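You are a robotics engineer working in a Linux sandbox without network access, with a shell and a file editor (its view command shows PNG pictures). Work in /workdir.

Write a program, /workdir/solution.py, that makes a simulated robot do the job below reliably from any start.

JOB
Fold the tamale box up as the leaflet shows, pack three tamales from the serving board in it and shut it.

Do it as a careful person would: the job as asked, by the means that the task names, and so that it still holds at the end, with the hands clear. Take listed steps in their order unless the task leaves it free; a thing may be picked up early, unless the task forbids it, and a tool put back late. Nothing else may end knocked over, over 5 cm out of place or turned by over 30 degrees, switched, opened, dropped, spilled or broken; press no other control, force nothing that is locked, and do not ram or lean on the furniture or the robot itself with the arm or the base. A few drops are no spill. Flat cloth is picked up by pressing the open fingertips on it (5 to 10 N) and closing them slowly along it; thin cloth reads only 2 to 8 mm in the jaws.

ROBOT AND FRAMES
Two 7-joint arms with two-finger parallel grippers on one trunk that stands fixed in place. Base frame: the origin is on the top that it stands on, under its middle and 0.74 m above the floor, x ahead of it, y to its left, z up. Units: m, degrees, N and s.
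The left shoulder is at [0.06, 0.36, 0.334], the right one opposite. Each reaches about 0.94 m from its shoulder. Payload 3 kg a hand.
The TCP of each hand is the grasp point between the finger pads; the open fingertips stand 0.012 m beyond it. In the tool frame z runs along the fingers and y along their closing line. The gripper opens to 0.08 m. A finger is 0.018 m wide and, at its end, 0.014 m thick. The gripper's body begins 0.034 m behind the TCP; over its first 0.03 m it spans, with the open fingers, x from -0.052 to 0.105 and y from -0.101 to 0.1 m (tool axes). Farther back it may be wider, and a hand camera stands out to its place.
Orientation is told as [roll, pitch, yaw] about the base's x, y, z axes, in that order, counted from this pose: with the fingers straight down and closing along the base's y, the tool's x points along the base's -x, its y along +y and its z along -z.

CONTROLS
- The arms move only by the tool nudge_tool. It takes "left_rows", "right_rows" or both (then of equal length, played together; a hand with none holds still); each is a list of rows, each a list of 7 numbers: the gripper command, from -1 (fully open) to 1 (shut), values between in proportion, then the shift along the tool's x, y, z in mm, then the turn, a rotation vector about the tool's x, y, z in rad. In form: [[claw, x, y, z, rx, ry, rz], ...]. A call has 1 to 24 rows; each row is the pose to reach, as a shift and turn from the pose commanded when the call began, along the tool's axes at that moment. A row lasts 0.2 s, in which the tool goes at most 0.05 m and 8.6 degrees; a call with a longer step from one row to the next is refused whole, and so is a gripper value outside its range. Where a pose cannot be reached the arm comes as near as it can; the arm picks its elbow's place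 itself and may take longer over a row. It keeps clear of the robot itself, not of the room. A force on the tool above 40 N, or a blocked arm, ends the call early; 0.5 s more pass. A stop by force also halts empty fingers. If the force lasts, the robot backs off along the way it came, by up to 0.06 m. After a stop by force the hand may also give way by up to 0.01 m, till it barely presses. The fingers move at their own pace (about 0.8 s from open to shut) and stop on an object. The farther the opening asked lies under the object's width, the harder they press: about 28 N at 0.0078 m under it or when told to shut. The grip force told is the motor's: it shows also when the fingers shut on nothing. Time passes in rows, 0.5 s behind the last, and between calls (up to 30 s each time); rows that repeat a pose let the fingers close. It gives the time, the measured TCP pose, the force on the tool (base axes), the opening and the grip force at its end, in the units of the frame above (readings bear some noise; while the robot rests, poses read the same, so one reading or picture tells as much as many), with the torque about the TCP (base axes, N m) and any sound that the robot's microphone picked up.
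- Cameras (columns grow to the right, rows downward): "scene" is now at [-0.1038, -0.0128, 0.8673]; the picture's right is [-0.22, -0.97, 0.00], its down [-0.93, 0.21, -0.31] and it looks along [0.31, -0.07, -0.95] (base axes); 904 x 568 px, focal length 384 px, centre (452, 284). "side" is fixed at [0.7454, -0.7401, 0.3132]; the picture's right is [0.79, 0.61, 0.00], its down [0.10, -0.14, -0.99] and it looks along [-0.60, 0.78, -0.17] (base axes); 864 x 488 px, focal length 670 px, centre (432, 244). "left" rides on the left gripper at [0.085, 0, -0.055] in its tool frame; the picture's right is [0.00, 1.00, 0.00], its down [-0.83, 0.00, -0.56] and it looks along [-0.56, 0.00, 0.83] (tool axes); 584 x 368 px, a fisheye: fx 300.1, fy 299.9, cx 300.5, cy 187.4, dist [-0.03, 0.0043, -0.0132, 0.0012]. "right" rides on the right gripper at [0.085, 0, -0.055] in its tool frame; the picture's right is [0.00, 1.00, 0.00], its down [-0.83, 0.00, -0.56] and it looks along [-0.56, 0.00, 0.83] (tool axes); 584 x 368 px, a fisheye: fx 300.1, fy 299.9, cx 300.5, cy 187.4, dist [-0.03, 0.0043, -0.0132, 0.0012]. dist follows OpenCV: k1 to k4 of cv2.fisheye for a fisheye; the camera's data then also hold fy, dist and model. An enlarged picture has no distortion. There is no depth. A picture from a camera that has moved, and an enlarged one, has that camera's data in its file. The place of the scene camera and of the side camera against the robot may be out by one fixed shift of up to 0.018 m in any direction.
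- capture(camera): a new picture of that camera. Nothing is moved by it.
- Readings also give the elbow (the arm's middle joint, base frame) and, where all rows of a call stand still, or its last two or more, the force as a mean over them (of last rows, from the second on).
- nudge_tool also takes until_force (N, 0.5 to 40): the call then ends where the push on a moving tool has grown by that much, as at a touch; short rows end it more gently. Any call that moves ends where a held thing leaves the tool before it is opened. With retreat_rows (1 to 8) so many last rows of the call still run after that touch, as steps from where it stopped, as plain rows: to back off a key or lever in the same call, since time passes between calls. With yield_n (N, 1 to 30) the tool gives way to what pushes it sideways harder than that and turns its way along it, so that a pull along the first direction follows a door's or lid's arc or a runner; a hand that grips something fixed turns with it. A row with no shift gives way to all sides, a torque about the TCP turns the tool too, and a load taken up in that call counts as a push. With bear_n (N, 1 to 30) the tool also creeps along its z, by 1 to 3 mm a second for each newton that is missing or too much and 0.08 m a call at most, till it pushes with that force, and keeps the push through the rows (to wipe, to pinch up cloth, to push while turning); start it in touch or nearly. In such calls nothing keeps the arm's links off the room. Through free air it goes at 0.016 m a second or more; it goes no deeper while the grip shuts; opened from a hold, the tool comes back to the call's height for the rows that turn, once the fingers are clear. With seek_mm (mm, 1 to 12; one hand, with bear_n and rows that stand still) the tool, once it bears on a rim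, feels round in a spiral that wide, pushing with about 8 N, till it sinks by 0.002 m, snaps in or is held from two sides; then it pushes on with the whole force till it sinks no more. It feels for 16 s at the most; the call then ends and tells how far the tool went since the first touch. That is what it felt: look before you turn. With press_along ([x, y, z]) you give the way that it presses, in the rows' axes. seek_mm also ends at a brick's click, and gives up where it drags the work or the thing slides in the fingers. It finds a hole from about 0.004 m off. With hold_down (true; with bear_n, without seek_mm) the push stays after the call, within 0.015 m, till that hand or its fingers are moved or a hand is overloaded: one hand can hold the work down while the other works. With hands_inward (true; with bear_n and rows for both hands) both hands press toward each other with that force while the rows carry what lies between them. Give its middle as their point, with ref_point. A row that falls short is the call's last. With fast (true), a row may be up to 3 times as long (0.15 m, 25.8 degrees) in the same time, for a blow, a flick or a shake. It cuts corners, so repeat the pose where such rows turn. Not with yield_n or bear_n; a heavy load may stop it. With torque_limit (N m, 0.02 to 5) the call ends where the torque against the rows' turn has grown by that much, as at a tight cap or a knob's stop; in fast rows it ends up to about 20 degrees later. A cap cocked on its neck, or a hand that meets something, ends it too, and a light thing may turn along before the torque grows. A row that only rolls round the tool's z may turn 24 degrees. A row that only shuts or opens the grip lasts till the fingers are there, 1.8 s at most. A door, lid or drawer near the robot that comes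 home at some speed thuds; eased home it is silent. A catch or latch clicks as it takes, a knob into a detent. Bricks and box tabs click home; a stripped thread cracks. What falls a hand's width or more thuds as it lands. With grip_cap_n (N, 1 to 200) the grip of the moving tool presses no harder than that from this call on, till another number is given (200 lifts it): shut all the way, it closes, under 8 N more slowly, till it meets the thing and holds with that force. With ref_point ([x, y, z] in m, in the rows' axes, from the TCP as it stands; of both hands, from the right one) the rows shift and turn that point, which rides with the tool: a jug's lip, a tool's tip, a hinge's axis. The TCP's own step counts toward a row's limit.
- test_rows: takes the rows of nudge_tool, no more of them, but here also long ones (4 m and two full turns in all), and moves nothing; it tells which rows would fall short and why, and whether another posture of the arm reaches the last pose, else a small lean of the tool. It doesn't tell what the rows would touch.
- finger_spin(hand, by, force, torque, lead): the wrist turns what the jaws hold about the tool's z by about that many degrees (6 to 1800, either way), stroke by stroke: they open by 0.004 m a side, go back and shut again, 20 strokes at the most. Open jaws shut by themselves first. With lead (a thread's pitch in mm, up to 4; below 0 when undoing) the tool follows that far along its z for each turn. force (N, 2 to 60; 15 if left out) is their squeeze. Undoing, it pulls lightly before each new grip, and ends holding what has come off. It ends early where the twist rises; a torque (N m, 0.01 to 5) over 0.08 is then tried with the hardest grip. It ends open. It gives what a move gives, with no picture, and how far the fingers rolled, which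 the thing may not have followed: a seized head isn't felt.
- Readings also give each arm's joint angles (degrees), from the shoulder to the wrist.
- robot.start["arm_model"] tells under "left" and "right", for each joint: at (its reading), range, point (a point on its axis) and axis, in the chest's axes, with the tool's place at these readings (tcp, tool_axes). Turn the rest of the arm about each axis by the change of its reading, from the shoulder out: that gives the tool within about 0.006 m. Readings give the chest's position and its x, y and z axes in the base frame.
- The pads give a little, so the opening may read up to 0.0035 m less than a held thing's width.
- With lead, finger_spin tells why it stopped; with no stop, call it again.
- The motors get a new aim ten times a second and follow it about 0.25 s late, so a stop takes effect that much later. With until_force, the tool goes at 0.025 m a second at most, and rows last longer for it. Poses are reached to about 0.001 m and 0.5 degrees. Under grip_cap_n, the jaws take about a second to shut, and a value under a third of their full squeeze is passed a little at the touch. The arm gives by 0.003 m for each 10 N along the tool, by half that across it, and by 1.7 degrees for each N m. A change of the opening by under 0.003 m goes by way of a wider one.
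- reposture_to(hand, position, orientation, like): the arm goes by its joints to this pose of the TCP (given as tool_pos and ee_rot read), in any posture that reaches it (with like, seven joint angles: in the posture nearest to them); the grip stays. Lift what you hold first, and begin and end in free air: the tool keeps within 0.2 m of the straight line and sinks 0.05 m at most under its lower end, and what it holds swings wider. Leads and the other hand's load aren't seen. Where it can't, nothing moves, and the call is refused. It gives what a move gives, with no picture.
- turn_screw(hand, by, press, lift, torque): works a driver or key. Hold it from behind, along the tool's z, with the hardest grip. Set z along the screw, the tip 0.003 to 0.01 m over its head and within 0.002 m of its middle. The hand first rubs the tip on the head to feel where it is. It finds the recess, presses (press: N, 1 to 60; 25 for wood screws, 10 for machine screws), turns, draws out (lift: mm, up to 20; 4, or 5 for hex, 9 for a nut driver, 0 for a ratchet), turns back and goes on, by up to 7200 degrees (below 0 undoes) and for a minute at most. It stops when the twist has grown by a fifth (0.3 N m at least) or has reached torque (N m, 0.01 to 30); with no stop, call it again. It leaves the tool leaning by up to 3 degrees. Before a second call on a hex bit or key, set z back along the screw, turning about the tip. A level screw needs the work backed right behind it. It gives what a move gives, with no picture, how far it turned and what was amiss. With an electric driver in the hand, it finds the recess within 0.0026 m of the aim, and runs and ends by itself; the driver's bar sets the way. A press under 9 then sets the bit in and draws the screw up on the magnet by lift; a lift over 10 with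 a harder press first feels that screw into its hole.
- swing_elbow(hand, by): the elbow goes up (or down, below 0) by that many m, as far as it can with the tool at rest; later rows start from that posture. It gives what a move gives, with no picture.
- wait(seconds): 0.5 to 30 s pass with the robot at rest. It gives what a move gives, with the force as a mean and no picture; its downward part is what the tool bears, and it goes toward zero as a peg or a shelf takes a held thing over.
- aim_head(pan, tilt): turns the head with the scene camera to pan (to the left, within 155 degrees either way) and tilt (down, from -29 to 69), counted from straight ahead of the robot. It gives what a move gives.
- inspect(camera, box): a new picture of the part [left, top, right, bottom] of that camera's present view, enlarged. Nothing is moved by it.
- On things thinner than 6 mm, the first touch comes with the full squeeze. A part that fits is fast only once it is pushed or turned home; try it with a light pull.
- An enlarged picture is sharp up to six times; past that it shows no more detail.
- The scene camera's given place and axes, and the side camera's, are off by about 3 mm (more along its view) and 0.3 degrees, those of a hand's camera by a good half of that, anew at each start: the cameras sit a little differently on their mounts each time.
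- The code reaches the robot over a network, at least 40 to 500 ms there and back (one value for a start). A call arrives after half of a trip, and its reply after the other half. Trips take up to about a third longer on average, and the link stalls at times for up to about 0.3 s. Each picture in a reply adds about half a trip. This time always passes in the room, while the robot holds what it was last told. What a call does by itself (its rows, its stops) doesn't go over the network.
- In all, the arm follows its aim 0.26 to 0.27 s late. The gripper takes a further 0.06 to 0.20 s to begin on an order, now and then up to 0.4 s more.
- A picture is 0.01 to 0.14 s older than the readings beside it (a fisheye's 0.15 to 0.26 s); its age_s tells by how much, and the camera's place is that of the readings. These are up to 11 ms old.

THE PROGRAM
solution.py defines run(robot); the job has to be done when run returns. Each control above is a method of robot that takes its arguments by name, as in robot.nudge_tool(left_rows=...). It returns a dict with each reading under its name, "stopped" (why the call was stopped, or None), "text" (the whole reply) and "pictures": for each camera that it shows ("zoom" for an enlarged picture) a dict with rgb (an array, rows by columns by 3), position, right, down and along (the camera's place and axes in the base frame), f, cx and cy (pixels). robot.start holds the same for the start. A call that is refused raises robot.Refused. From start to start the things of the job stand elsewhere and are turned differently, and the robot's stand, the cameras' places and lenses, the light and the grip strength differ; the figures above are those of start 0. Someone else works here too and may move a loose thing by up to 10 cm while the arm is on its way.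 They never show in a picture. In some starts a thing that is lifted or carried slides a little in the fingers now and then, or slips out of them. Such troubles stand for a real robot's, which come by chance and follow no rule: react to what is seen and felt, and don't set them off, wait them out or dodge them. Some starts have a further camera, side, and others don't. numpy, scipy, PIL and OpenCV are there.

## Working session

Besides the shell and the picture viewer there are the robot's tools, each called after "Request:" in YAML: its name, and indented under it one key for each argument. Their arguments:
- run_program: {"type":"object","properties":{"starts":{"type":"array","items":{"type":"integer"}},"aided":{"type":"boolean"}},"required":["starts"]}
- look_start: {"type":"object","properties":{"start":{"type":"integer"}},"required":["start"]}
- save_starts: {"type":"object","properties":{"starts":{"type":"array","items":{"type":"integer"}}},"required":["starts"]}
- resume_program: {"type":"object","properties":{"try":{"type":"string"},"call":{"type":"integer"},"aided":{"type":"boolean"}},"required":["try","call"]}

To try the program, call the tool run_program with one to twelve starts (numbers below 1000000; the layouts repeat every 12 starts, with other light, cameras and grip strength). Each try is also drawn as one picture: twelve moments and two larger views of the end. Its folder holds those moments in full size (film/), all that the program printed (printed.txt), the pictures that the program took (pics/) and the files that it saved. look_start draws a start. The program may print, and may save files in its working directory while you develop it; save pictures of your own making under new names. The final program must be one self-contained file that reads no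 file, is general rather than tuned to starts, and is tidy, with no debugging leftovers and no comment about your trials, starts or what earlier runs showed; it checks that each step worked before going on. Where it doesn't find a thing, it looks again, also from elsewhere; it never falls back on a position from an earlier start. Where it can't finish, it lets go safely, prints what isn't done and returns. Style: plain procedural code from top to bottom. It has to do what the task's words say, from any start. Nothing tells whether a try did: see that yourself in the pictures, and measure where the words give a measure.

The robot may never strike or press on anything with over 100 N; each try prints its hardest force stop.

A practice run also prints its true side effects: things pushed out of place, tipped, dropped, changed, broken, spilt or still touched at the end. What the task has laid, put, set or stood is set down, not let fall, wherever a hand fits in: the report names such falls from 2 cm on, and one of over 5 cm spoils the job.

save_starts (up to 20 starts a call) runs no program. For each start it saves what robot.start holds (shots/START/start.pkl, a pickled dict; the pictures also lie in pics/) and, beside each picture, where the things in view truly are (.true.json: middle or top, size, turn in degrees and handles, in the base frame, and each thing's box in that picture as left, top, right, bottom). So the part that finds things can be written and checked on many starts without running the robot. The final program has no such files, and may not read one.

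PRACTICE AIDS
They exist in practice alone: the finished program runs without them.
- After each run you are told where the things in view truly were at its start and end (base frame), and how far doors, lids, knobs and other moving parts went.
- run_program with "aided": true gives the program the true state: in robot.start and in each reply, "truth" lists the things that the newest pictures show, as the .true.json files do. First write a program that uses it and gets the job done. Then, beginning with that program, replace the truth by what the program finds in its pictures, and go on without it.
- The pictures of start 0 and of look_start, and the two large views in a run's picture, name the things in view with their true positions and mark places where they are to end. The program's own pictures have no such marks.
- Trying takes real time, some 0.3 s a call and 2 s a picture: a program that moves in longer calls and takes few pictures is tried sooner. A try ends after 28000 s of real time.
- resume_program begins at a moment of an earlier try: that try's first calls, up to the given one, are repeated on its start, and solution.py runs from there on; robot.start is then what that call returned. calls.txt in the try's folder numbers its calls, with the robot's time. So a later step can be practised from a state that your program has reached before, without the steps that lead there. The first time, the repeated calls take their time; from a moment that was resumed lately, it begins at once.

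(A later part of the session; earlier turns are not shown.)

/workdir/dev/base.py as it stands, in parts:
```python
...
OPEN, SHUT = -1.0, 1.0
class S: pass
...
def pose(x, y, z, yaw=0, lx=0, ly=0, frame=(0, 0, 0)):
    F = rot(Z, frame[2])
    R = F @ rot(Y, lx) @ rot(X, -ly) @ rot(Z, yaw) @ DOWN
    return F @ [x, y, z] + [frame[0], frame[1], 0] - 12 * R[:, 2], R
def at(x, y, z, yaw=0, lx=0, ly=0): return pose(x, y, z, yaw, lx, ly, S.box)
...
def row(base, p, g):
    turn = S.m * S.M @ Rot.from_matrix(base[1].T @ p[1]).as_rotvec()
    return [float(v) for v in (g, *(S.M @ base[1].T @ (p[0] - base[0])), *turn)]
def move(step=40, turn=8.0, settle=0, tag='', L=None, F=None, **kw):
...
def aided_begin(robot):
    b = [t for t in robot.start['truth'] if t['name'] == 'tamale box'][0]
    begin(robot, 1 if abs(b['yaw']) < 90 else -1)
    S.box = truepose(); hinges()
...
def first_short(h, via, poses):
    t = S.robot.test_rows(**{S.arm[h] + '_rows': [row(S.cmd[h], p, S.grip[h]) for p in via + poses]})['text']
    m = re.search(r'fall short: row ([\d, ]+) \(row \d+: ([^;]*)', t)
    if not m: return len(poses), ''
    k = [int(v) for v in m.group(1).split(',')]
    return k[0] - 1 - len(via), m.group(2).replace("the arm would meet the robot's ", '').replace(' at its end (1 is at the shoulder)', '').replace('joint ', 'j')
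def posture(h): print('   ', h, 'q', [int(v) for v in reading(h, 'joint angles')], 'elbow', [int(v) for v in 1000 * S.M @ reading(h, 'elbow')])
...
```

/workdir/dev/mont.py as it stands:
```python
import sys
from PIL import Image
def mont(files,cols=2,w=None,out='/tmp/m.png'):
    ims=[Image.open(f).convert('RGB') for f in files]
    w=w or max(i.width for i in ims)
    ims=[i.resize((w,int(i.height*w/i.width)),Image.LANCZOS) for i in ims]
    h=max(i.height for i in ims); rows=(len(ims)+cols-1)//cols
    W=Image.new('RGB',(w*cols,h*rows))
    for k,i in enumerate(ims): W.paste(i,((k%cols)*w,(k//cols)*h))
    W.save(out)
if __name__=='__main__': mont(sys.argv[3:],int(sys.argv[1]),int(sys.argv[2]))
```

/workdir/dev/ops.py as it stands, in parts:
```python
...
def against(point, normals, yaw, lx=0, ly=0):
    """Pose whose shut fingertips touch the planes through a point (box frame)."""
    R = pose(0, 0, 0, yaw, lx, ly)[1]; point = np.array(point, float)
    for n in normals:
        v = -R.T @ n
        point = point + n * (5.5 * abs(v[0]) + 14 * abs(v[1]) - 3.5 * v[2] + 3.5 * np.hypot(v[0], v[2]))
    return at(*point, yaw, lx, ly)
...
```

```bash
cd /workdir; ls dev runs | head -100; cat dev/base.py
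```

```text
dev:
base.py
e1.py
e10.py
e11.py
e12.py
e13.py
e14.py
e15.py
e16.py
e17.py
e18.py
e19.py
e2.py
e20.py
e21.py
e3.py
e4.py
e5.py
e6.py
e7.py
e8.py
e9.py
kin.py
last.sh
lib0.py
lib1.py
mont.py
ops.py
ops_old.py
r1.py
r2.py
util.py

runs:
002_start8
003_start8
004_start0
005_start0
006_start0
007_start0
008_start0
009_start0
010_start0
010_start3
010_start9
011_start0
012_start0
013_start0
014_start0
015_start0
016_start0
017_start0
018_start0
019_start0
020_start0
021_start0
022_start0
023_start0
024_start0
025_start9
026_start9
027_start7
028_start3
029_start7
030_start7
031_start7
032_start7
033_start7
import numpy as np, cv2, time
from scipy.spatial.transform import Rotation as Rot
DOWN = np.diag([-1.0, 1.0, -1.0])
X, Y, Z = np.eye(3)
OPEN, SHUT = -1.0, 1.0
class S: pass
class Abort(Exception): pass
def rot(axis, deg): return Rot.from_rotvec(np.asarray(axis, float) * np.radians(deg)).as_matrix()
def cs(a): return np.cos(np.radians(a)), np.sin(np.radians(a))
def claw(w): return float(np.clip(1 - w / 40, -1, 1))
def reading(h, name): return S.last[S.arm[h] + '_' + name]
def measured(h):
    R = S.M @ Rot.from_euler('xyz', reading(h, 'ee_rot'), degrees=True).as_matrix() @ DOWN @ S.M
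    return 1000 * S.M @ reading(h, 'tool_pos'), R
def force(h):
    f = S.last.get(S.arm[h] + '_mean force', reading(h, 'wrist_force'))
    return rot(Z, -S.box[2]) @ S.M @ f
def begin(robot, m):
    S.robot = robot; S.last = robot.start; S.m = m; S.M = np.diag([1.0, m, 1.0])
    S.arm = {'L': 'left', 'F': 'right'} if m > 0 else {'L': 'right', 'F': 'left'}
    S.cmd = {h: measured(h) for h in 'LF'}
    S.grip = {h: claw(1000 * reading(h, 'opening')) for h in 'LF'}
    S.box = np.zeros(3)
def pose(x, y, z, yaw=0, lx=0, ly=0, frame=(0, 0, 0)):
    F = rot(Z, frame[2])
    R = F @ rot(Y, lx) @ rot(X, -ly) @ rot(Z, yaw) @ DOWN
    return F @ [x, y, z] + [frame[0], frame[1], 0] - 12 * R[:, 2], R
def at(x, y, z, yaw=0, lx=0, ly=0): return pose(x, y, z, yaw, lx, ly, S.box)
def tip(h, p=None):
    p, R = p or measured(h)
    return rot(Z, -S.box[2]) @ (p + 12 * R[:, 2] - [S.box[0], S.box[1], 0])
def shifted(p, x=0, y=0, z=0): return p[0] + rot(Z, S.box[2]) @ [x, y, z], p[1]
def between(a, b, t):
    return a[0] + (b[0] - a[0]) * t, a[1] @ Rot.from_rotvec(Rot.from_matrix(a[1].T @ b[1]).as_rotvec() * t).as_matrix()
def row(base, p, g):
    turn = S.m * S.M @ Rot.from_matrix(base[1].T @ p[1]).as_rotvec()
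    return [float(v) for v in (g, *(S.M @ base[1].T @ (p[0] - base[0])), *turn)]
def move(step=40, turn=8.0, settle=0, tag='', L=None, F=None, **kw):
    paths = {h: p for h, p in (('L', L), ('F', F)) if p}
    seq = {h: [] for h in paths}; cur = dict(S.cmd); g = dict(S.grip)
    for i in range(len(next(iter(paths.values())))):
        k = 1
        for h in paths:
            w = paths[h][i]
            k = max(k, np.linalg.norm(w[0] - cur[h][0]) / step, np.degrees(Rot.from_matrix(cur[h][1].T @ w[1]).magnitude()) / turn)
        k = int(np.ceil(k - 1e-6))
        for h in paths:
            w = paths[h][i]
            if len(w) > 2: g[h] = w[2]
            seq[h] += [(between(cur[h], w, (j + 1) / k), g[h]) for j in range(k)]
            cur[h] = w[:2]
    for h in paths: seq[h] += [seq[h][-1]] * settle
    n = len(seq[h])
    for part in np.array_split(np.arange(n), -(-n // 24)):
        args = {S.arm[h] + '_rows': [row(S.cmd[h], *seq[h][i]) for i in part] for h in paths}
        S.last = S.robot.nudge_tool(**args, **kw)
        for h in paths: S.cmd[h], S.grip[h] = seq[h][part[-1]]
        extra = [k for k in S.last if 'out of reach' in k]
        if extra: print('   SHORT', tag, [(k[:5], S.last[k][:150]) for k in extra])
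        if S.last['stopped'] or extra: break
    show(tag, paths)
    if S.last['stopped']:
        for h in 'LF': S.cmd[h] = measured(h)
    elif extra or 'bear_n' in kw:
        for h in paths: S.cmd[h] = measured(h)
    if extra or (S.last['stopped'] and 'until_force' not in kw):
        for h in 'LF': posture(h)
        S.fails = getattr(S, 'fails', 0) + 1
        if S.fails > getattr(S, 'allow', 0): raise Abort()
    return S.last
def grip(h, g, settle=1, **kw): return move(**{h: [(*S.cmd[h], g)]}, settle=settle, **kw)
# ---- practice helpers
def r1(v): return '[' + ' '.join(f'{x:.1f}' for x in v) + ']'
def things(): return {t['name'].replace('tamale box ', ''): t for t in S.last.get('truth', [])}
def hinges():
    near, far = ('left', 'right') if S.m > 0 else ('right', 'left')
    out = []
    for k, v in sorted(things().items()):
        if 'now' in v and abs(v['now']) > 1.5:
            k = k.replace(near, 'N').replace(far, 'F').replace('front ear', 'fe').replace('back ear', 'be').replace('lid wing', 'wg').replace('side', 's').replace(' wall', '').replace('wall ', '').replace(' ', '')
            out.append(f"{k}={v['now']:.0f}")
    for k in ('box leaflet', 'serving board'):
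        if k in things():
            c = 1000 * np.array(things()[k]['centre']); S.seen = getattr(S, 'seen', {})
            if np.abs(c - S.seen.setdefault(k, c)).max() > 1.5: out.append(f'MOVED {k} {r1(c - S.seen[k])}'); S.seen[k] = c
    b = things().get('tamale box')
    if b: out.append(f"box={r1(truepose())}" + (f" tilt={b['tilt']}" if b['tilt'] else ''))
    return ' '.join(out)
def truepose():
    b = things()['tamale box']
    yaw = b['yaw'] if S.m > 0 else 180 - b['yaw']
    return np.array([1000 * b['centre'][0], 1000 * S.m * b['centre'][1], (yaw + 180) % 360 - 180])
def show(tag, hands):
    st = S.last['stopped'] or ''
    if getattr(S, 'verbose', 0):
        for h in hands: print(f"   {h} {[int(v) for v in measured(h)[0]]} q", [int(v) for v in reading(h, 'joint angles')])
    if not tag and not st:
        text = hinges()
        if 'MOVED' in text: print('   ', S.last['t'], text)
        return
    s = f"{tag} t={S.last['t']:.0f}"
    for h in hands: s += f" {h}={r1(tip(h))} e={r1(tip(h) - tip(h, S.cmd[h]))} f={r1(force(h))} q3,4={int(reading(h, 'joint angles')[2])},{int(reading(h, 'joint angles')[3])}"
    print(s, 'touch' if 'as much as was asked' in st else st[:160], '|', hinges())
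def snap(*cams):
    for c in cams:
        try: S.last = {**S.last, 'truth': S.robot.capture(camera=c).get('truth', [])}
        except S.robot.Refused: pass
    print('   SNAP', hinges())
def reach(h, poses):
    r = S.robot.test_rows(**{S.arm[h] + '_rows': [row(S.cmd[h], p, S.grip[h]) for p in poses]})
    return r['text'][:170]
def aided_begin(robot):
    b = [t for t in robot.start['truth'] if t['name'] == 'tamale box'][0]
    begin(robot, 1 if abs(b['yaw']) < 90 else -1)
    S.box = truepose(); hinges()
def press(h, p, newtons, tag=''):
    move(**{h: [shifted(p, z=10)]}, settle=2)
    move(**{h: [shifted(p, z=-newtons / 3.3)]}, step=2.5, settle=3, tag=tag)
import re
def first_short(h, via, poses):
    t = S.robot.test_rows(**{S.arm[h] + '_rows': [row(S.cmd[h], p, S.grip[h]) for p in via + poses]})['text']
    m = re.search(r'fall short: row ([\d, ]+) \(row \d+: ([^;]*)', t)
    if not m: return len(poses), ''
    k = [int(v) for v in m.group(1).split(',')]
    return k[0] - 1 - len(via), m.group(2).replace("the arm would meet the robot's ", '').replace(' at its end (1 is at the shoulder)', '').replace('joint ', 'j')
def posture(h): print('   ', h, 'q', [int(v) for v in reading(h, 'joint angles')], 'elbow', [int(v) for v in 1000 * S.M @ reading(h, 'elbow')])
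def run(robot):
    try: main(robot)
    except Abort: snap('side'); print('ABORTED')
```

```bash
cd /workdir; cat dev/ops.py; echo ------; cat dev/e21.py; cat dev/last.sh
```

```text
def locate():
    S.last = S.robot.wait(seconds=0.5); S.box = truepose()
def lift(h, dz=60):
    move(**{h: [shifted(S.cmd[h], z=dz)]}, step=25)
PARK = {'L': (390, 170, 300, -60), 'F': (380, -170, 200, 45)}
def reset(h):
    p, R = measured(h); side = 1 if h == 'L' else -1
    az = np.degrees(np.arctan2(360 - side * p[1], p[0] - 60))
    yaw = np.degrees(np.arctan2(-R[1, 0], -R[0, 0]))
    S.last = S.robot.reposture_to(hand=S.arm[h], position=list(S.M @ p / 1000), orientation=reading(h, 'ee_rot'), like=[az, -15, 0, 150, 0, 40, az + side * yaw])
    S.cmd[h] = measured(h)
def park(*hands, via=()):
    move(**{h: list(via) + [pose(*PARK[h])] for h in hands}, settle=1)
    for h in hands:
        if abs(reading(h, 'joint angles')[2]) > 30: reset(h)
OUTLINE = np.array([(80, -186), (87, -128), (127, -128), (138, -109), (138, 112), (126, 243), (82, 265), (65, 310)] * 2, float) * np.repeat([[1, 1], [-1, 1]], 8, 0)
def spot(x, y):
    """The place on the flat blank (box frame) nearest to a place on the table."""
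    p = (rot(Z, -S.box[2]) @ [x - S.box[0], y - S.box[1], 0])[:2]
    return min((np.clip(p, lo, hi) for lo, hi in (([-118, -55], [118, 55]), ([-62, -162], [62, 230]))), key=lambda q: np.hypot(*(q - p)))
def slide(goal, spots):
    start = S.box
    move(**{h: [(*at(x, y, 75, yaw - start[2]), SHUT), at(x, y, 13, yaw - start[2])] for h, (x, y, yaw) in spots.items()}, settle=2)
    move(**{h: [at(x, y, 1.0, yaw - start[2])] for h, (x, y, yaw) in spots.items()}, step=2.5, settle=3, tag='press')
    move(**{h: [pose(x, y, 1.0, yaw - start[2], frame=start + t * (goal - start)) for t in np.linspace(0, 1, 5)[1:]] for h, (x, y, yaw) in spots.items()}, step=5, settle=2, tag='slide')
    move(**{h: [shifted(S.cmd[h], z=75)] for h in spots}, step=25); locate()
def fetch(goal):
    for k in range(5):
        target = np.array([*goal, S.box[2]])
        if np.hypot(*(target - S.box)[:2]) < 11: return
        slide(S.box + 1.15 * (target - S.box), {'F': (*spot(170, 40), 30)})
def against(point, normals, yaw, lx=0, ly=0):
    """Pose whose shut fingertips touch the planes through a point (box frame)."""
    R = pose(0, 0, 0, yaw, lx, ly)[1]; point = np.array(point, float)
    for n in normals:
        v = -R.T @ n
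        point = point + n * (5.5 * abs(v[0]) + 14 * abs(v[1]) - 3.5 * v[2] + 3.5 * np.hypot(v[0], v[2]))
    return at(*point, yaw, lx, ly)
def hold_down(h, x, y, yaw, newtons=23):
    move(**{h: [(*at(x, y, 60, yaw), OPEN), at(x, y, 12, yaw)]}, settle=2)
    move(**{h: [at(x, y, -4, yaw)]}, step=2.5, settle=3)
    move(**{h: [shifted(S.cmd[h], z=-np.clip((newtons - force(h)[2]) / 3, -3, 5))]}, step=2.5, settle=2, tag='hold')
def raise_flap(h, hinge, u, width, hand0, hand1, push, final=80, slide=0):
    go = lambda path, **kw: move(**{h: path}, **kw)
    hinge = np.array([*hinge, 0.0]); along = np.cross(Z, u); hand0 = np.array(hand0, float); hand1 = np.array(hand1, float)
    edge = lambda out, z, t=0: against(hinge + u * out + Z * z + along * slide * t, [u, Z], *(hand0 + (hand1 - hand0) * t))
    height = lambda: (tip(h) - tip(h, edge(0, 0)))[2]
    go([(*edge(width + 5, 12), SHUT)], settle=1)
    go([edge(width + 5, 3)], step=3, settle=2)
    offset = height() - 3
    go([edge(width + 5, -0.6 - offset)], step=0.6, settle=2, tag='land')
    low = 0.7 - min(offset, 1.0) * 0.5
    out = width - push / 3
    go([edge(width + 5, low), edge(width + 5, low), edge(out, low)], step=1.0, settle=3, tag='push')
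    for k in range(3):
        miss = push - u @ force(h)
        if miss < 1.5: break
        out -= min(miss / 2.2, 4)
        go([edge(out, low)], step=1.2, settle=2, tag='push')
    off = u @ (tip(h) - tip(h, edge(width, 0))) + 0.5
    S.box[:2] += (rot(Z, S.box[2]) @ u * off)[:2]; out -= off
    go([edge(out - width * (1 - cs(a)[0]), low + (width - 4) * cs(a)[1]) for a in np.arange(3, 61, 3)], settle=1, tag='arc60')
    go([edge(width * 0.9, width * 0.85), edge(width + 3, width * 0.55), edge(width + 3, 8)], step=6, settle=1, tag='drop')
    def face(a):
        c, n = cs(a); normal = n * u - c * Z
        return against(hinge + along * slide + 1.5 * (Z + normal) + 0.58 * width * (c * u + n * Z), [normal], *hand1)
    go([edge(width * 0.85, 10), edge(width * 0.65, 24, 0.3), edge(width * 0.3, 28, 0.8)] + [face(a) for a in np.linspace(90, final, 4)], step=5, settle=2, tag='up')
    go([face(90), edge(width * 0.75, 34, 1), edge(width * 0.75, 65, 1)], step=10, settle=1, tag='back')
def fold_ear(h, s, e, hand0, hand1, final=125):
    hand0 = np.array(hand0, float); hand1 = np.array(hand1, float)
    def push(a, gap=0, z=14):
        c, n = cs(a); normal = np.array([s * c, e * n, 0])
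        return against(np.array([s * 86.5, e * 71, z]) + 32 * np.array([-s * n, e * c, 0]) + (1.5 + gap) * normal, [normal], *(hand0 + (hand1 - hand0) * a / final))
    move(**{h: [(*push(0, 34, 75), SHUT), push(0, 34)]}, step=20, settle=1, tag='ear')
    move(**{h: [push(a) for a in np.linspace(0, 60, 4)]}, step=8, settle=1, tag='ear60')
    move(**{h: [push(a) for a in np.linspace(75, final, 5)]}, step=8, settle=2, tag='earmax')
    move(**{h: [push(a) for a in np.linspace(final, 60, 4)[1:]] + [push(60, 8), push(60, 8, 80)]}, step=14, settle=1, tag='earoff')
def wall_pose(s, y, r, lean, yaw, out=0):
    c, n = cs(lean)
    return at(s * (86.5 + out - r * n), y, 1.5 + r * c, yaw, -s * lean)
def pinch(h, s, y, yaw, out=12, width=70, r=16):
    move(**{h: [(*wall_pose(s, y, 65, 0, yaw, out), claw(width))]}, settle=2)
    move(**{h: [wall_pose(s, y, r, 0, yaw, out)]}, step=12, settle=1)
    move(**{h: [(*wall_pose(s, y, r, 0, yaw, out * (1 - t)), claw(width * (1 - t))) for t in np.linspace(0, 1, 8)[1:]]}, settle=4, tag='pinch')
    print('   opening', reading(h, 'opening'))
    S.hold = (h, s, y, yaw, r)
def crease(lean=28):
    h, s, y, yaw, r = S.hold
    move(**{h: [wall_pose(s, y, r, a, yaw) for a in np.linspace(0, lean, 8)[1:]]}, settle=3, tag='lean')
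    move(**{h: [wall_pose(s, y, r, a, yaw) for a in np.linspace(lean, 0, 5)[1:]]}, settle=1, tag='upright')
def carry(goal):
    h, s, y, yaw, r = S.hold; start = S.box; path = []
    for t in np.linspace(0, 1, 5)[1:]:
        S.box = start + t * (np.array(goal) - start); path.append(wall_pose(s, y, r, 0, yaw))
    move(**{h: path}, step=10, turn=4, settle=2, tag='carry')
def release():
    h, s, y, yaw, r = S.hold
    move(**{h: [(*wall_pose(s, y, r, 0, yaw, 10 * t), claw(45 * t)) for t in (0.25, 0.5, 0.75, 1)]}, settle=2)
    move(**{h: [wall_pose(s, y, 70, 0, yaw, 10)]}, step=15, tag='release')
------
def main(robot):
    aided_begin(robot); S.allow = 0
    move(**{h: [(np.r_[S.cmd[h][0][:2], 330], S.cmd[h][1])] for h in 'LF'})
    park('L', 'F')
    move(F=[pose(220, -20, 150, 30)]); locate()
    fetch([155, 70])
    hold_down('F', -45, 30, 10)
    move(L=[pose(320, 60, 200, 0), (*at(156, -25, 100, 0), SHUT)], tag='come')
    raise_flap('L', (86.5, -25), X, 52, (0, 0, 0), (0, 20, 0), 14, 98, -20); posture('L')
    park('L', via=[pose(320, 60, 200, 0)]); lift('F', 80); park('F', via=[pose(200, -60, 140, 45)]); locate()
    move(L=[pose(290, 40, 150, -90)])
    pinch('L', 1, -45, -90); posture('L')
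    crease(); posture('L')
    carry([195, 108, 0]); locate(); release(); park('L', via=[pose(290, 40, 150, -90)]); locate()
    move(F=[pose(200, -60, 140, 45), at(-80, 40, 90, 90), at(-158, 55, 40, 90, 8)], tag='wait')
    move(L=[pose(270, 60, 150, -90)])
    hold_down('L', 58, -45, -90)
    raise_flap('F', (-86.5, 55), -X, 52, (90, 8, 0), (80, 0, 0), 13, 128); posture('F')
    fold_ear('F', -1, 1, (80, 0, 0), (80, 0, 0))
    snap('side')
#!/bin/bash
d=runs/$(ls runs | tail -1); echo $d; cut -c1-${2:-190} $d/printed.txt | tail -${1:-60}
```

```bash
cd /workdir; dev/last.sh 60 200; ls runs/033_start7 runs/033_start7/film; cat runs/033_start7/calls.txt | cut -c1-120 | head -80
```

```text
runs/033_start7
press t=11 F=[20.6 -94.9 3.3] e=[-0.5 0.8 2.3] f=[1.7 -1.3 6.2] q3,4=18,147  | box=[139.0 133.0 6.0]
slide t=15 F=[30.1 -169.6 3.2] e=[-1.7 0.2 2.2] f=[-0.3 3.0 6.7] q3,4=8,157  | box=[153.0 74.0 6.0]
hold t=24 F=[-44.2 30.6 3.1] e=[0.8 0.6 8.1] f=[1.8 -7.6 23.2] q3,4=21,139  | box=[152.0 73.0 6.0]
come t=27 L=[155.8 -24.0 98.9] e=[-0.2 1.0 -1.1] f=[-0.1 -0.5 0.0] q3,4=20,158  | box=[152.0 74.0 6.0]
land t=34 L=[152.7 -24.7 0.3] e=[0.2 0.3 1.6] f=[-0.2 -0.5 2.3] q3,4=15,151  | box=[152.0 74.0 6.0]
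push t=37 L=[146.7 -25.2 0.9] e=[3.9 -0.2 0.6] f=[7.0 0.2 -0.6] q3,4=14,152  | box=[152.0 74.0 6.0]
push t=39 L=[144.5 -24.8 1.4] e=[4.8 0.2 1.1] f=[12.3 -0.7 -0.5] q3,4=13,152  | box=[150.0 75.0 5.0]
push t=40 L=[144.1 -24.8 1.5] e=[5.2 0.2 1.2] f=[13.0 -0.9 0.0] q3,4=13,152  | box=[149.0 75.0 5.0]
arc60 t=45 L=[121.2 -25.1 46.4] e=[5.4 -0.1 4.5] f=[13.4 0.4 16.0] q3,4=42,157  | Fs=58 box=[148.0 75.0 5.0]
drop t=49 L=[151.1 -24.3 8.7] e=[0.6 0.7 0.7] f=[0.6 0.4 0.0] q3,4=29,151  | Fs=26 box=[149.0 75.0 5.0]
up t=53 L=[92.5 -44.2 32.8] e=[2.1 0.8 0.3] f=[3.8 1.2 0.2] q3,4=56,151  | Fs=93 box=[149.0 75.0 5.0]
back t=56 L=[131.7 -44.2 66.9] e=[-1.2 0.8 -0.2] f=[1.1 -0.3 0.9] q3,4=65,148  | Fs=46 box=[149.0 75.0 5.0]
    L q [-24, 31, 65, 148, -25, 34, 69] elbow [268, 372, 587]
    68.5 Fs=46 MOVED box leaflet [63.0 -9.0 0.0] box=[149.0 74.0 5.0]
pinch t=78 L=[86.5 -46.4 20.0] e=[-0.0 -1.4 2.5] f=[-1.3 -0.7 8.1] q3,4=5,158  | Fs=83 box=[145.0 72.0 5.0]
   opening 0.0045
    L q [51, 16, 5, 158, -15, 5, -12] elbow [158, 221, 613]
lean t=80 L=[77.9 -44.5 16.8] e=[-1.1 0.5 1.2] f=[-0.2 -0.4 2.7] q3,4=-56,161  | Fs=114 box=[146.0 74.0 5.0]
upright t=82 L=[86.6 -45.6 15.9] e=[0.1 -0.6 -1.6] f=[0.1 -0.5 -0.5] q3,4=3,158  | Fs=90 box=[149.0 74.0 5.0]
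    L q [53, 17, 3, 158, -14, 4, -13] elbow [157, 218, 612]
carry t=85 L=[87.1 -45.6 16.0] e=[0.6 -0.6 -1.5] f=[-0.2 0.1 -0.0] q3,4=5,158  | Fs=89 box=[195.0 107.0 0.0]
release t=89 L=[96.3 -46.2 71.9] e=[-0.2 -1.2 0.4] f=[-0.5 0.1 -0.3] q3,4=17,159  | Fs=59 box=[189.0 107.0 -1.0]
wait t=97 F=[-159.4 54.5 41.3] e=[-1.4 -0.5 1.3] f=[0.2 0.4 -0.2] q3,4=37,130  | Fs=59 box=[189.0 107.0 -1.0]
hold t=107 L=[58.1 -46.0 3.1] e=[0.1 -1.0 7.1] f=[-0.0 4.6 23.1] q3,4=-116,151  | box=[188.0 108.0 -1.0]
land t=112 F=[-158.2 55.7 2.0] e=[0.2 0.7 0.6] f=[-0.1 -1.1 2.5] q3,4=32,127  | box=[188.0 108.0 -1.0]
push t=116 F=[-152.3 55.8 3.0] e=[-3.3 0.8 0.4] f=[-6.6 1.6 0.0] q3,4=32,127  | box=[188.0 108.0 -1.0]
push t=118 F=[-150.4 56.0 3.3] e=[-4.3 1.0 0.7] f=[-9.7 1.9 -0.1] q3,4=33,127  | box=[189.0 107.0 -1.0]
push t=119 F=[-146.4 56.6 4.7] e=[-1.8 1.6 2.1] f=[-6.7 -0.2 5.6] q3,4=33,127  | box=[189.0 107.0 -2.0]
push t=120 F=[-144.4 56.7 4.3] e=[-2.7 1.7 1.7] f=[-6.9 -0.8 7.2] q3,4=33,127  | box=[189.0 107.0 -2.0]
arc60 t=125 F=[-123.8 54.5 44.7] e=[0.4 -0.5 0.5] f=[-0.4 -0.3 0.2] q3,4=38,130  | box=[189.0 107.0 -2.0]
drop t=129 F=[-156.4 55.5 9.5] e=[-0.1 0.5 -0.4] f=[-0.6 0.3 -0.2] q3,4=34,128  | box=[189.0 107.0 -2.0]
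   SHORT up [('left ', 'row 14 (row 14: the arm would meet the other arm; short by 0.003 m and 1.0 degrees)')]
up t=132 F=[-106.8 55.4 31.5] e=[-28.5 0.4 -1.9] f=[-0.3 0.4 0.1] q3,4=28,129  | box=[189.0 107.0 -2.0]
    L q [152, -55, -116, 151, -93, 47, 25] elbow [343, 424, 486]
    F q [54, 31, 28, 129, -34, 26, 30] elbow [163, -152, 564]
   SNAP box=[189.0 107.0 -2.0]
ABORTED
runs/033_start7:
calls.txt
film
film.png
pics
printed.txt
solution.py

runs/033_start7/film:
00_0s.png
01_11s.png
02_23s.png
03_37s.png
04_53s.png
05_66s.png
06_71s.png
07_85s.png
08_99s.png
09_112s.png
10_125s.png
11_132s.png
1 1.4 s nudge_tool
2 3.8 s nudge_tool
3 5.8 s nudge_tool
4 6.9 s wait
5 8.9 s nudge_tool
6 11.2 s nudge_tool
7 15.4 s nudge_tool
8 16.7 s nudge_tool
9 17.8 s wait
10 20.0 s nudge_tool
11 22.6 s nudge_tool
12 23.9 s nudge_tool
13 27.1 s nudge_tool
14 29.3 s nudge_tool
15 30.9 s nudge_tool
16 33.5 s nudge_tool
17 37.4 s nudge_tool
18 39.0 s nudge_tool
19 40.3 s nudge_tool
20 45.4 s nudge_tool
21 48.7 s nudge_tool
22 53.3 s nudge_tool
23 56.0 s nudge_tool
24 59.2 s nudge_tool
25 64.0 s reposture_to
26 65.5 s nudge_tool
27 68.5 s nudge_tool
28 69.6 s wait
29 71.4 s nudge_tool
30 73.1 s nudge_tool
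31 74.9 s nudge_tool
32 77.8 s nudge_tool
33 80.4 s nudge_tool
34 82.2 s nudge_tool
35 84.8 s nudge_tool
36 85.9 s wait
37 87.8 s nudge_tool
38 89.2 s nudge_tool
39 91.8 s nudge_tool
40 92.9 s wait
41 96.6 s nudge_tool
42 98.5 s nudge_tool
43 103.2 s nudge_tool
44 105.8 s nudge_tool
45 107.1 s nudge_tool
46 108.1 s nudge_tool
47 109.7 s nudge_tool
48 112.0 s nudge_tool
49 115.8 s nudge_tool
50 117.5 s nudge_tool
51 118.9 s nudge_tool
52 120.5 s nudge_tool
53 125.4 s nudge_tool
54 128.6 s nudge_tool
55 132.1 s nudge_tool
56 132.2 s capture
```

View /workdir/start0/pics/000_scene.png

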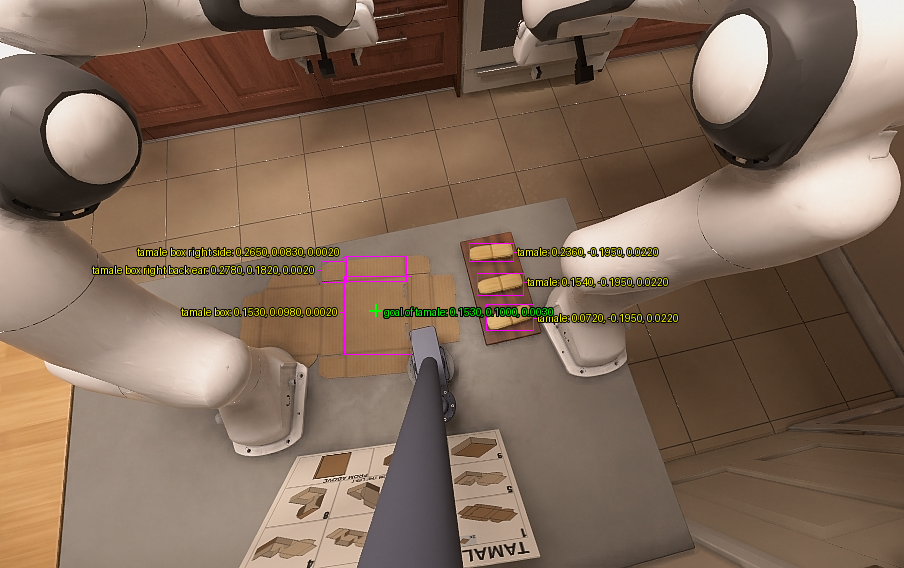

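```bash
cd /workdir; python3 dev/mont.py 2 800 runs/033_start7/film/04_53s.png runs/033_start7/film/05_66s.png runs/033_start7/film/06_71s.png runs/033_start7/film/09_112s.png; cat dev/kin.py | head -80
```

```text
"""offline arm model in the canonical frame (mm). L = left arm, F = right arm (family B)"""
import numpy as np, pickle
from scipy.spatial.transform import Rotation as Rot
from scipy.optimize import least_squares
exec(open('/workdir/dev/base.py').read())
AM = pickle.load(open('/workdir/shots/0/start.pkl', 'rb'))['arm_model']
ARM = {'L': AM['left'], 'F': AM['right']}
LO, HI = np.array(ARM['L']['range']).T
def rodr(a, t):
    K = np.array([[0, -a[2], a[1]], [a[2], 0, -a[0]], [-a[1], a[0], 0]]); return np.eye(3) + np.sin(t) * K + (1 - np.cos(t)) * K @ K
def fk(h, q):
    m = ARM[h]; R = np.eye(3); t = np.zeros(3); P = []; A = []
    for i in range(7):
        p = np.array(m['point'][i]) * 1000 + [0, 0, 334]; a = np.array(m['axis'][i]); a = a / np.linalg.norm(a)
        P.append(R @ p + t); A.append(R @ a)
        Ri = rodr(a, np.radians(q[i] - m['at'][i]))
        t = t + R @ (p - Ri @ p); R = R @ Ri
    return R @ (np.array(m['tcp']) * 1000 + [0, 0, 334]) + t, R @ np.array(m['tool_axes']).T, np.array(P), np.array(A)
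def jac(h, q):
    p, R, P, A = fk(h, q)
    return p, R, np.vstack([np.cross(A, p - P).T / 1000, A.T])
def ik(h, goal, q, n=40):
    q = np.array(q, float)
    for k in range(n):
        p, R, J = jac(h, q)
        e = np.r_[(goal[0] - p) / 1000, Rot.from_matrix(goal[1] @ R.T).as_rotvec()]
        if np.linalg.norm(e) < 1e-4: return q
        d = J.T @ np.linalg.solve(J @ J.T + 1e-5 * np.eye(6), e)
        q += np.degrees(d * min(1, 0.4 / np.abs(d).max()))
    return None
def manifold(h, goal, q0, step=4, n=150):
    """self-motion curve through the solution nearest q0"""
    q = ik(h, goal, q0, 200); out = []
    if q is None: return out
    for sgn in (1, -1):
        c = q.copy(); prev = None; part = []
        for k in range(n):
            v = np.linalg.svd(jac(h, c)[2])[2][-1]
            v = v * (np.sign(v[2]) * sgn if prev is None else np.sign(v @ prev)); prev = v
            c = ik(h, goal, c + step * v)
            if c is None or np.abs(c[[0, 2, 4]]).max() > 175: break
            part.append(c)
        out = part[::-1] + [q] + out if sgn < 0 else part
    return out
def margin(q): return np.minimum(q - LO, HI - q).min()
def box_pts(lo, hi, s=9):
    g = np.stack(np.meshgrid(*[np.linspace(a, b, max(2, int((b - a) / s) + 1)) for a, b in zip(lo, hi)]), -1).reshape(-1, 3)
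    return g[((g == lo) | (g == hi)).any(1)]
def hand_pts(w=0):
    parts = [box_pts([-22, -100, -60], [22, 100, -34]), box_pts([-28, -100, -100], [28, 100, -60]), box_pts([-52, -14, -78], [-22, 14, -44]),
             box_pts([-11, -12, -22], [11, 12, 0]) @ rot(Y, -34).T + [85, 0, -55], np.linspace([25, 0, -85], [85, 0, -60], 8)]
    for s in (1, -1): parts += [box_pts([-9, w / 2, -8], [9, w / 2 + 14, 12], 5) * [1, s, 1], box_pts([-10, w / 2, -34], [10, w / 2 + 25, -22], 6) * [1, s, 1]]
    return np.vstack(parts)
def spheres(h, q):
    p, R, P, A = fk(h, q); out = []
    def cap(a, b, r): out.extend([np.r_[x, r] for x in np.linspace(a, b, max(2, int(np.linalg.norm(b - a) / 25)))])
    u = (P[2] - P[1]) / np.linalg.norm(P[2] - P[1]); f = A[4] * np.sign(A[4] @ (P[4] - P[3]))
    cap(P[0] - [0, 0, 330], P[0], 60); cap(P[1] - 60 * A[1], P[1] + 60 * A[1], 60); cap(P[1], P[2] - 70 * u, 60)
    cap(P[3] - 55 * A[3], P[3] + 55 * A[3], 58); cap(P[4] - 310 * f, P[4] - 210 * f, 58)
    side = -A[5] if h == 'L' else -A[5]
    cap(P[4] - 200 * f + 70 * side, P[4] - 60 * f + 80 * side, 28); cap(P[4] + 70 * side, P[4] - 10 * side, 50)
    z = R[:, 2]; cap(p - 260 * z, p - 140 * z, 44)
    return np.array(out)
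POLE = np.array([np.r_[x, 13] for x in np.linspace([0, 0, 0], [-120, -10, 850], 40)])
def dist(a, b): return (np.linalg.norm(a[:, None, :3] - b[None, :, :3], axis=2) - a[:, None, 3] - b[None, :, 3]).min()
def body(h, q, w=0):
    p, R = fk(h, q)[:2]; H = hand_pts(w) @ R.T + p
    return np.vstack([spheres(h, q), np.c_[H, np.zeros(len(H))]])
def leaflet(b, foot=315):
    ok = (b[:, 2] - b[:, 3] < 265) & (b[:, 1] + b[:, 3] > -20)
    return (((foot + 0.5 * b[ok, 2] - b[ok, 0]) / 1.118) - b[ok, 3]).min()
NOM = {'L': [40, 0, 0, 150, 0, 30, 40], 'F': [40, 0, 0, 150, 0, 30, 40]}
def scan(h, goal, q0=None, every=6):
    for q in manifold(h, goal, q0 or NOM[h])[::every]:
        if margin(q) > 0:
            P = fk(h, q)[2]; b = body(h, q)
            print(np.round(q).astype(int), 'm %.0f' % margin(q), 'E', np.round(P[3]).astype(int), 'W', np.round(P[4]).astype(int), 'pole %.0f leaf %.0f' % (dist(b, POLE), leaflet(b)))
```

View /tmp/m.png

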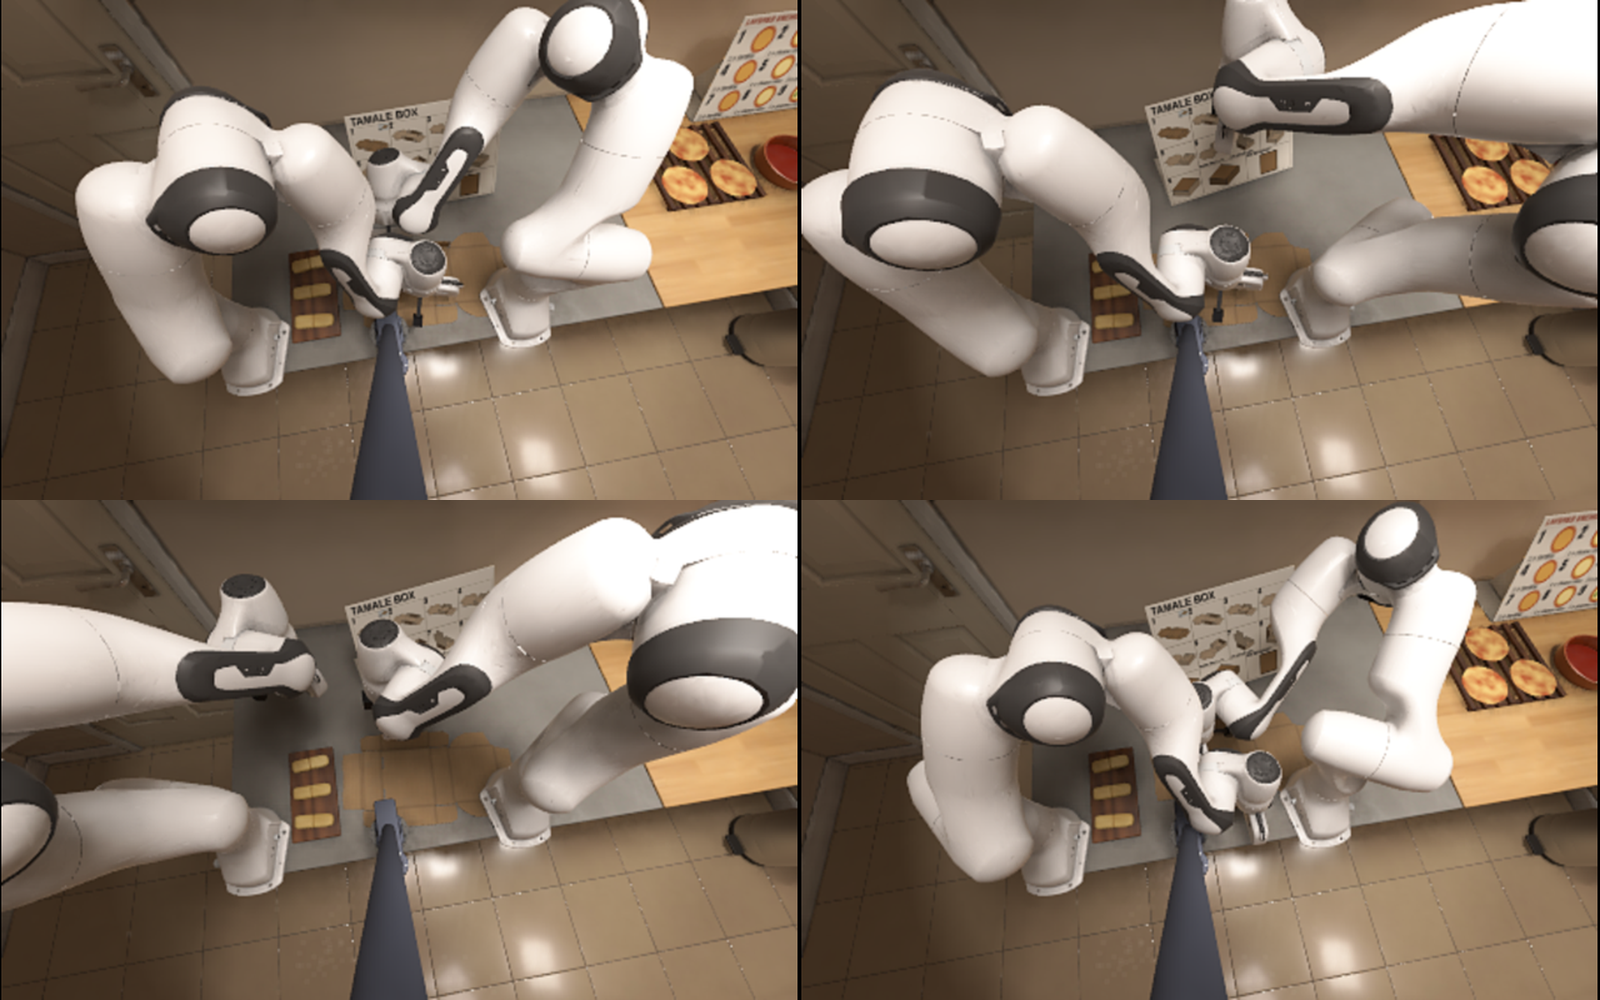

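```bash
cd /workdir; cat > dev/e22.py <<'EOF'
def both(Ls, Fs):
    t = S.robot.test_rows(**{S.arm['L'] + '_rows': [row(S.cmd['L'], p, SHUT) for p in Ls], S.arm['F'] + '_rows': [row(S.cmd['F'], p, SHUT) for p in Fs]})['text']
    ms = re.findall(r'fall short: row ([\d, ]+) \(row \d+: ([^;]*)', t)
    if not ms: return 'ok'
    return '/'.join(m[0].split(',')[0] + m[1].replace("the arm would meet the ", '').replace("robot's ", '').replace(' at its end (1 is at the shoulder)', '').replace('joint ', 'j')[:9] for m in ms)
def main(robot):
    aided_begin(robot); S.allow = 0
    move(**{h: [(np.r_[S.cmd[h][0][:2], 330], S.cmd[h][1])] for h in 'LF'})
    move(L=[pose(300, 80, 200, -60)], F=[pose(300, -130, 200, 60)], settle=1)
    posture('L'); posture('F')
    def arc(y, yaw):
        e = lambda out, z: against(np.array([-86.5 - out, y, z]), [-X, Z], yaw)
        return [pose(190, -50, 130, (60 + yaw) / 2), at(-90, y, 80, yaw), e(57, 30), e(57, 1), e(45, 26), e(26, 45), e(0, 52)]
    for cx in (183, 205, 225):
        for cy in (65, 110):
            S.box = np.array([cx, cy, 0.0]); out = []
            for yaw in (0, 90, 180):
                for y in (-50, 0, 50):
                    k, why = first_short('F', [], arc(y, yaw)); out.append(f'{yaw}/{y}:{k}{why[:6]}')
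            print(cx, cy, ' '.join(out))
    for cx, cy, yaw, y in ((225, 65, 180, -50), (225, 65, 180, 0), (225, 65, 0, 50), (225, 65, 90, 50), (205, 90, 90, 50), (183, 110, 90, 50)):
        S.box = np.array([cx, cy, 0.0]); out = []
        for lyaw in (0, -45, -135, -180):
            for lx, ly in ((25, -50), (25, 0), (65, -50), (65, 0)):
                Ls = [pose(300, 50, 150, (lyaw - 60) / 2), at(lx, ly, 60, lyaw)] + [at(lx, ly, 3, lyaw)] * 7
                out.append(f'{lyaw}/{lx},{ly}:' + both(Ls, [S.cmd['F']] * 2 + arc(y, yaw)))
        print(cx, cy, yaw, y, ' '.join(out))
EOF
cat dev/base.py dev/ops.py dev/e22.py > solution.py
```

```text
(no output)
```

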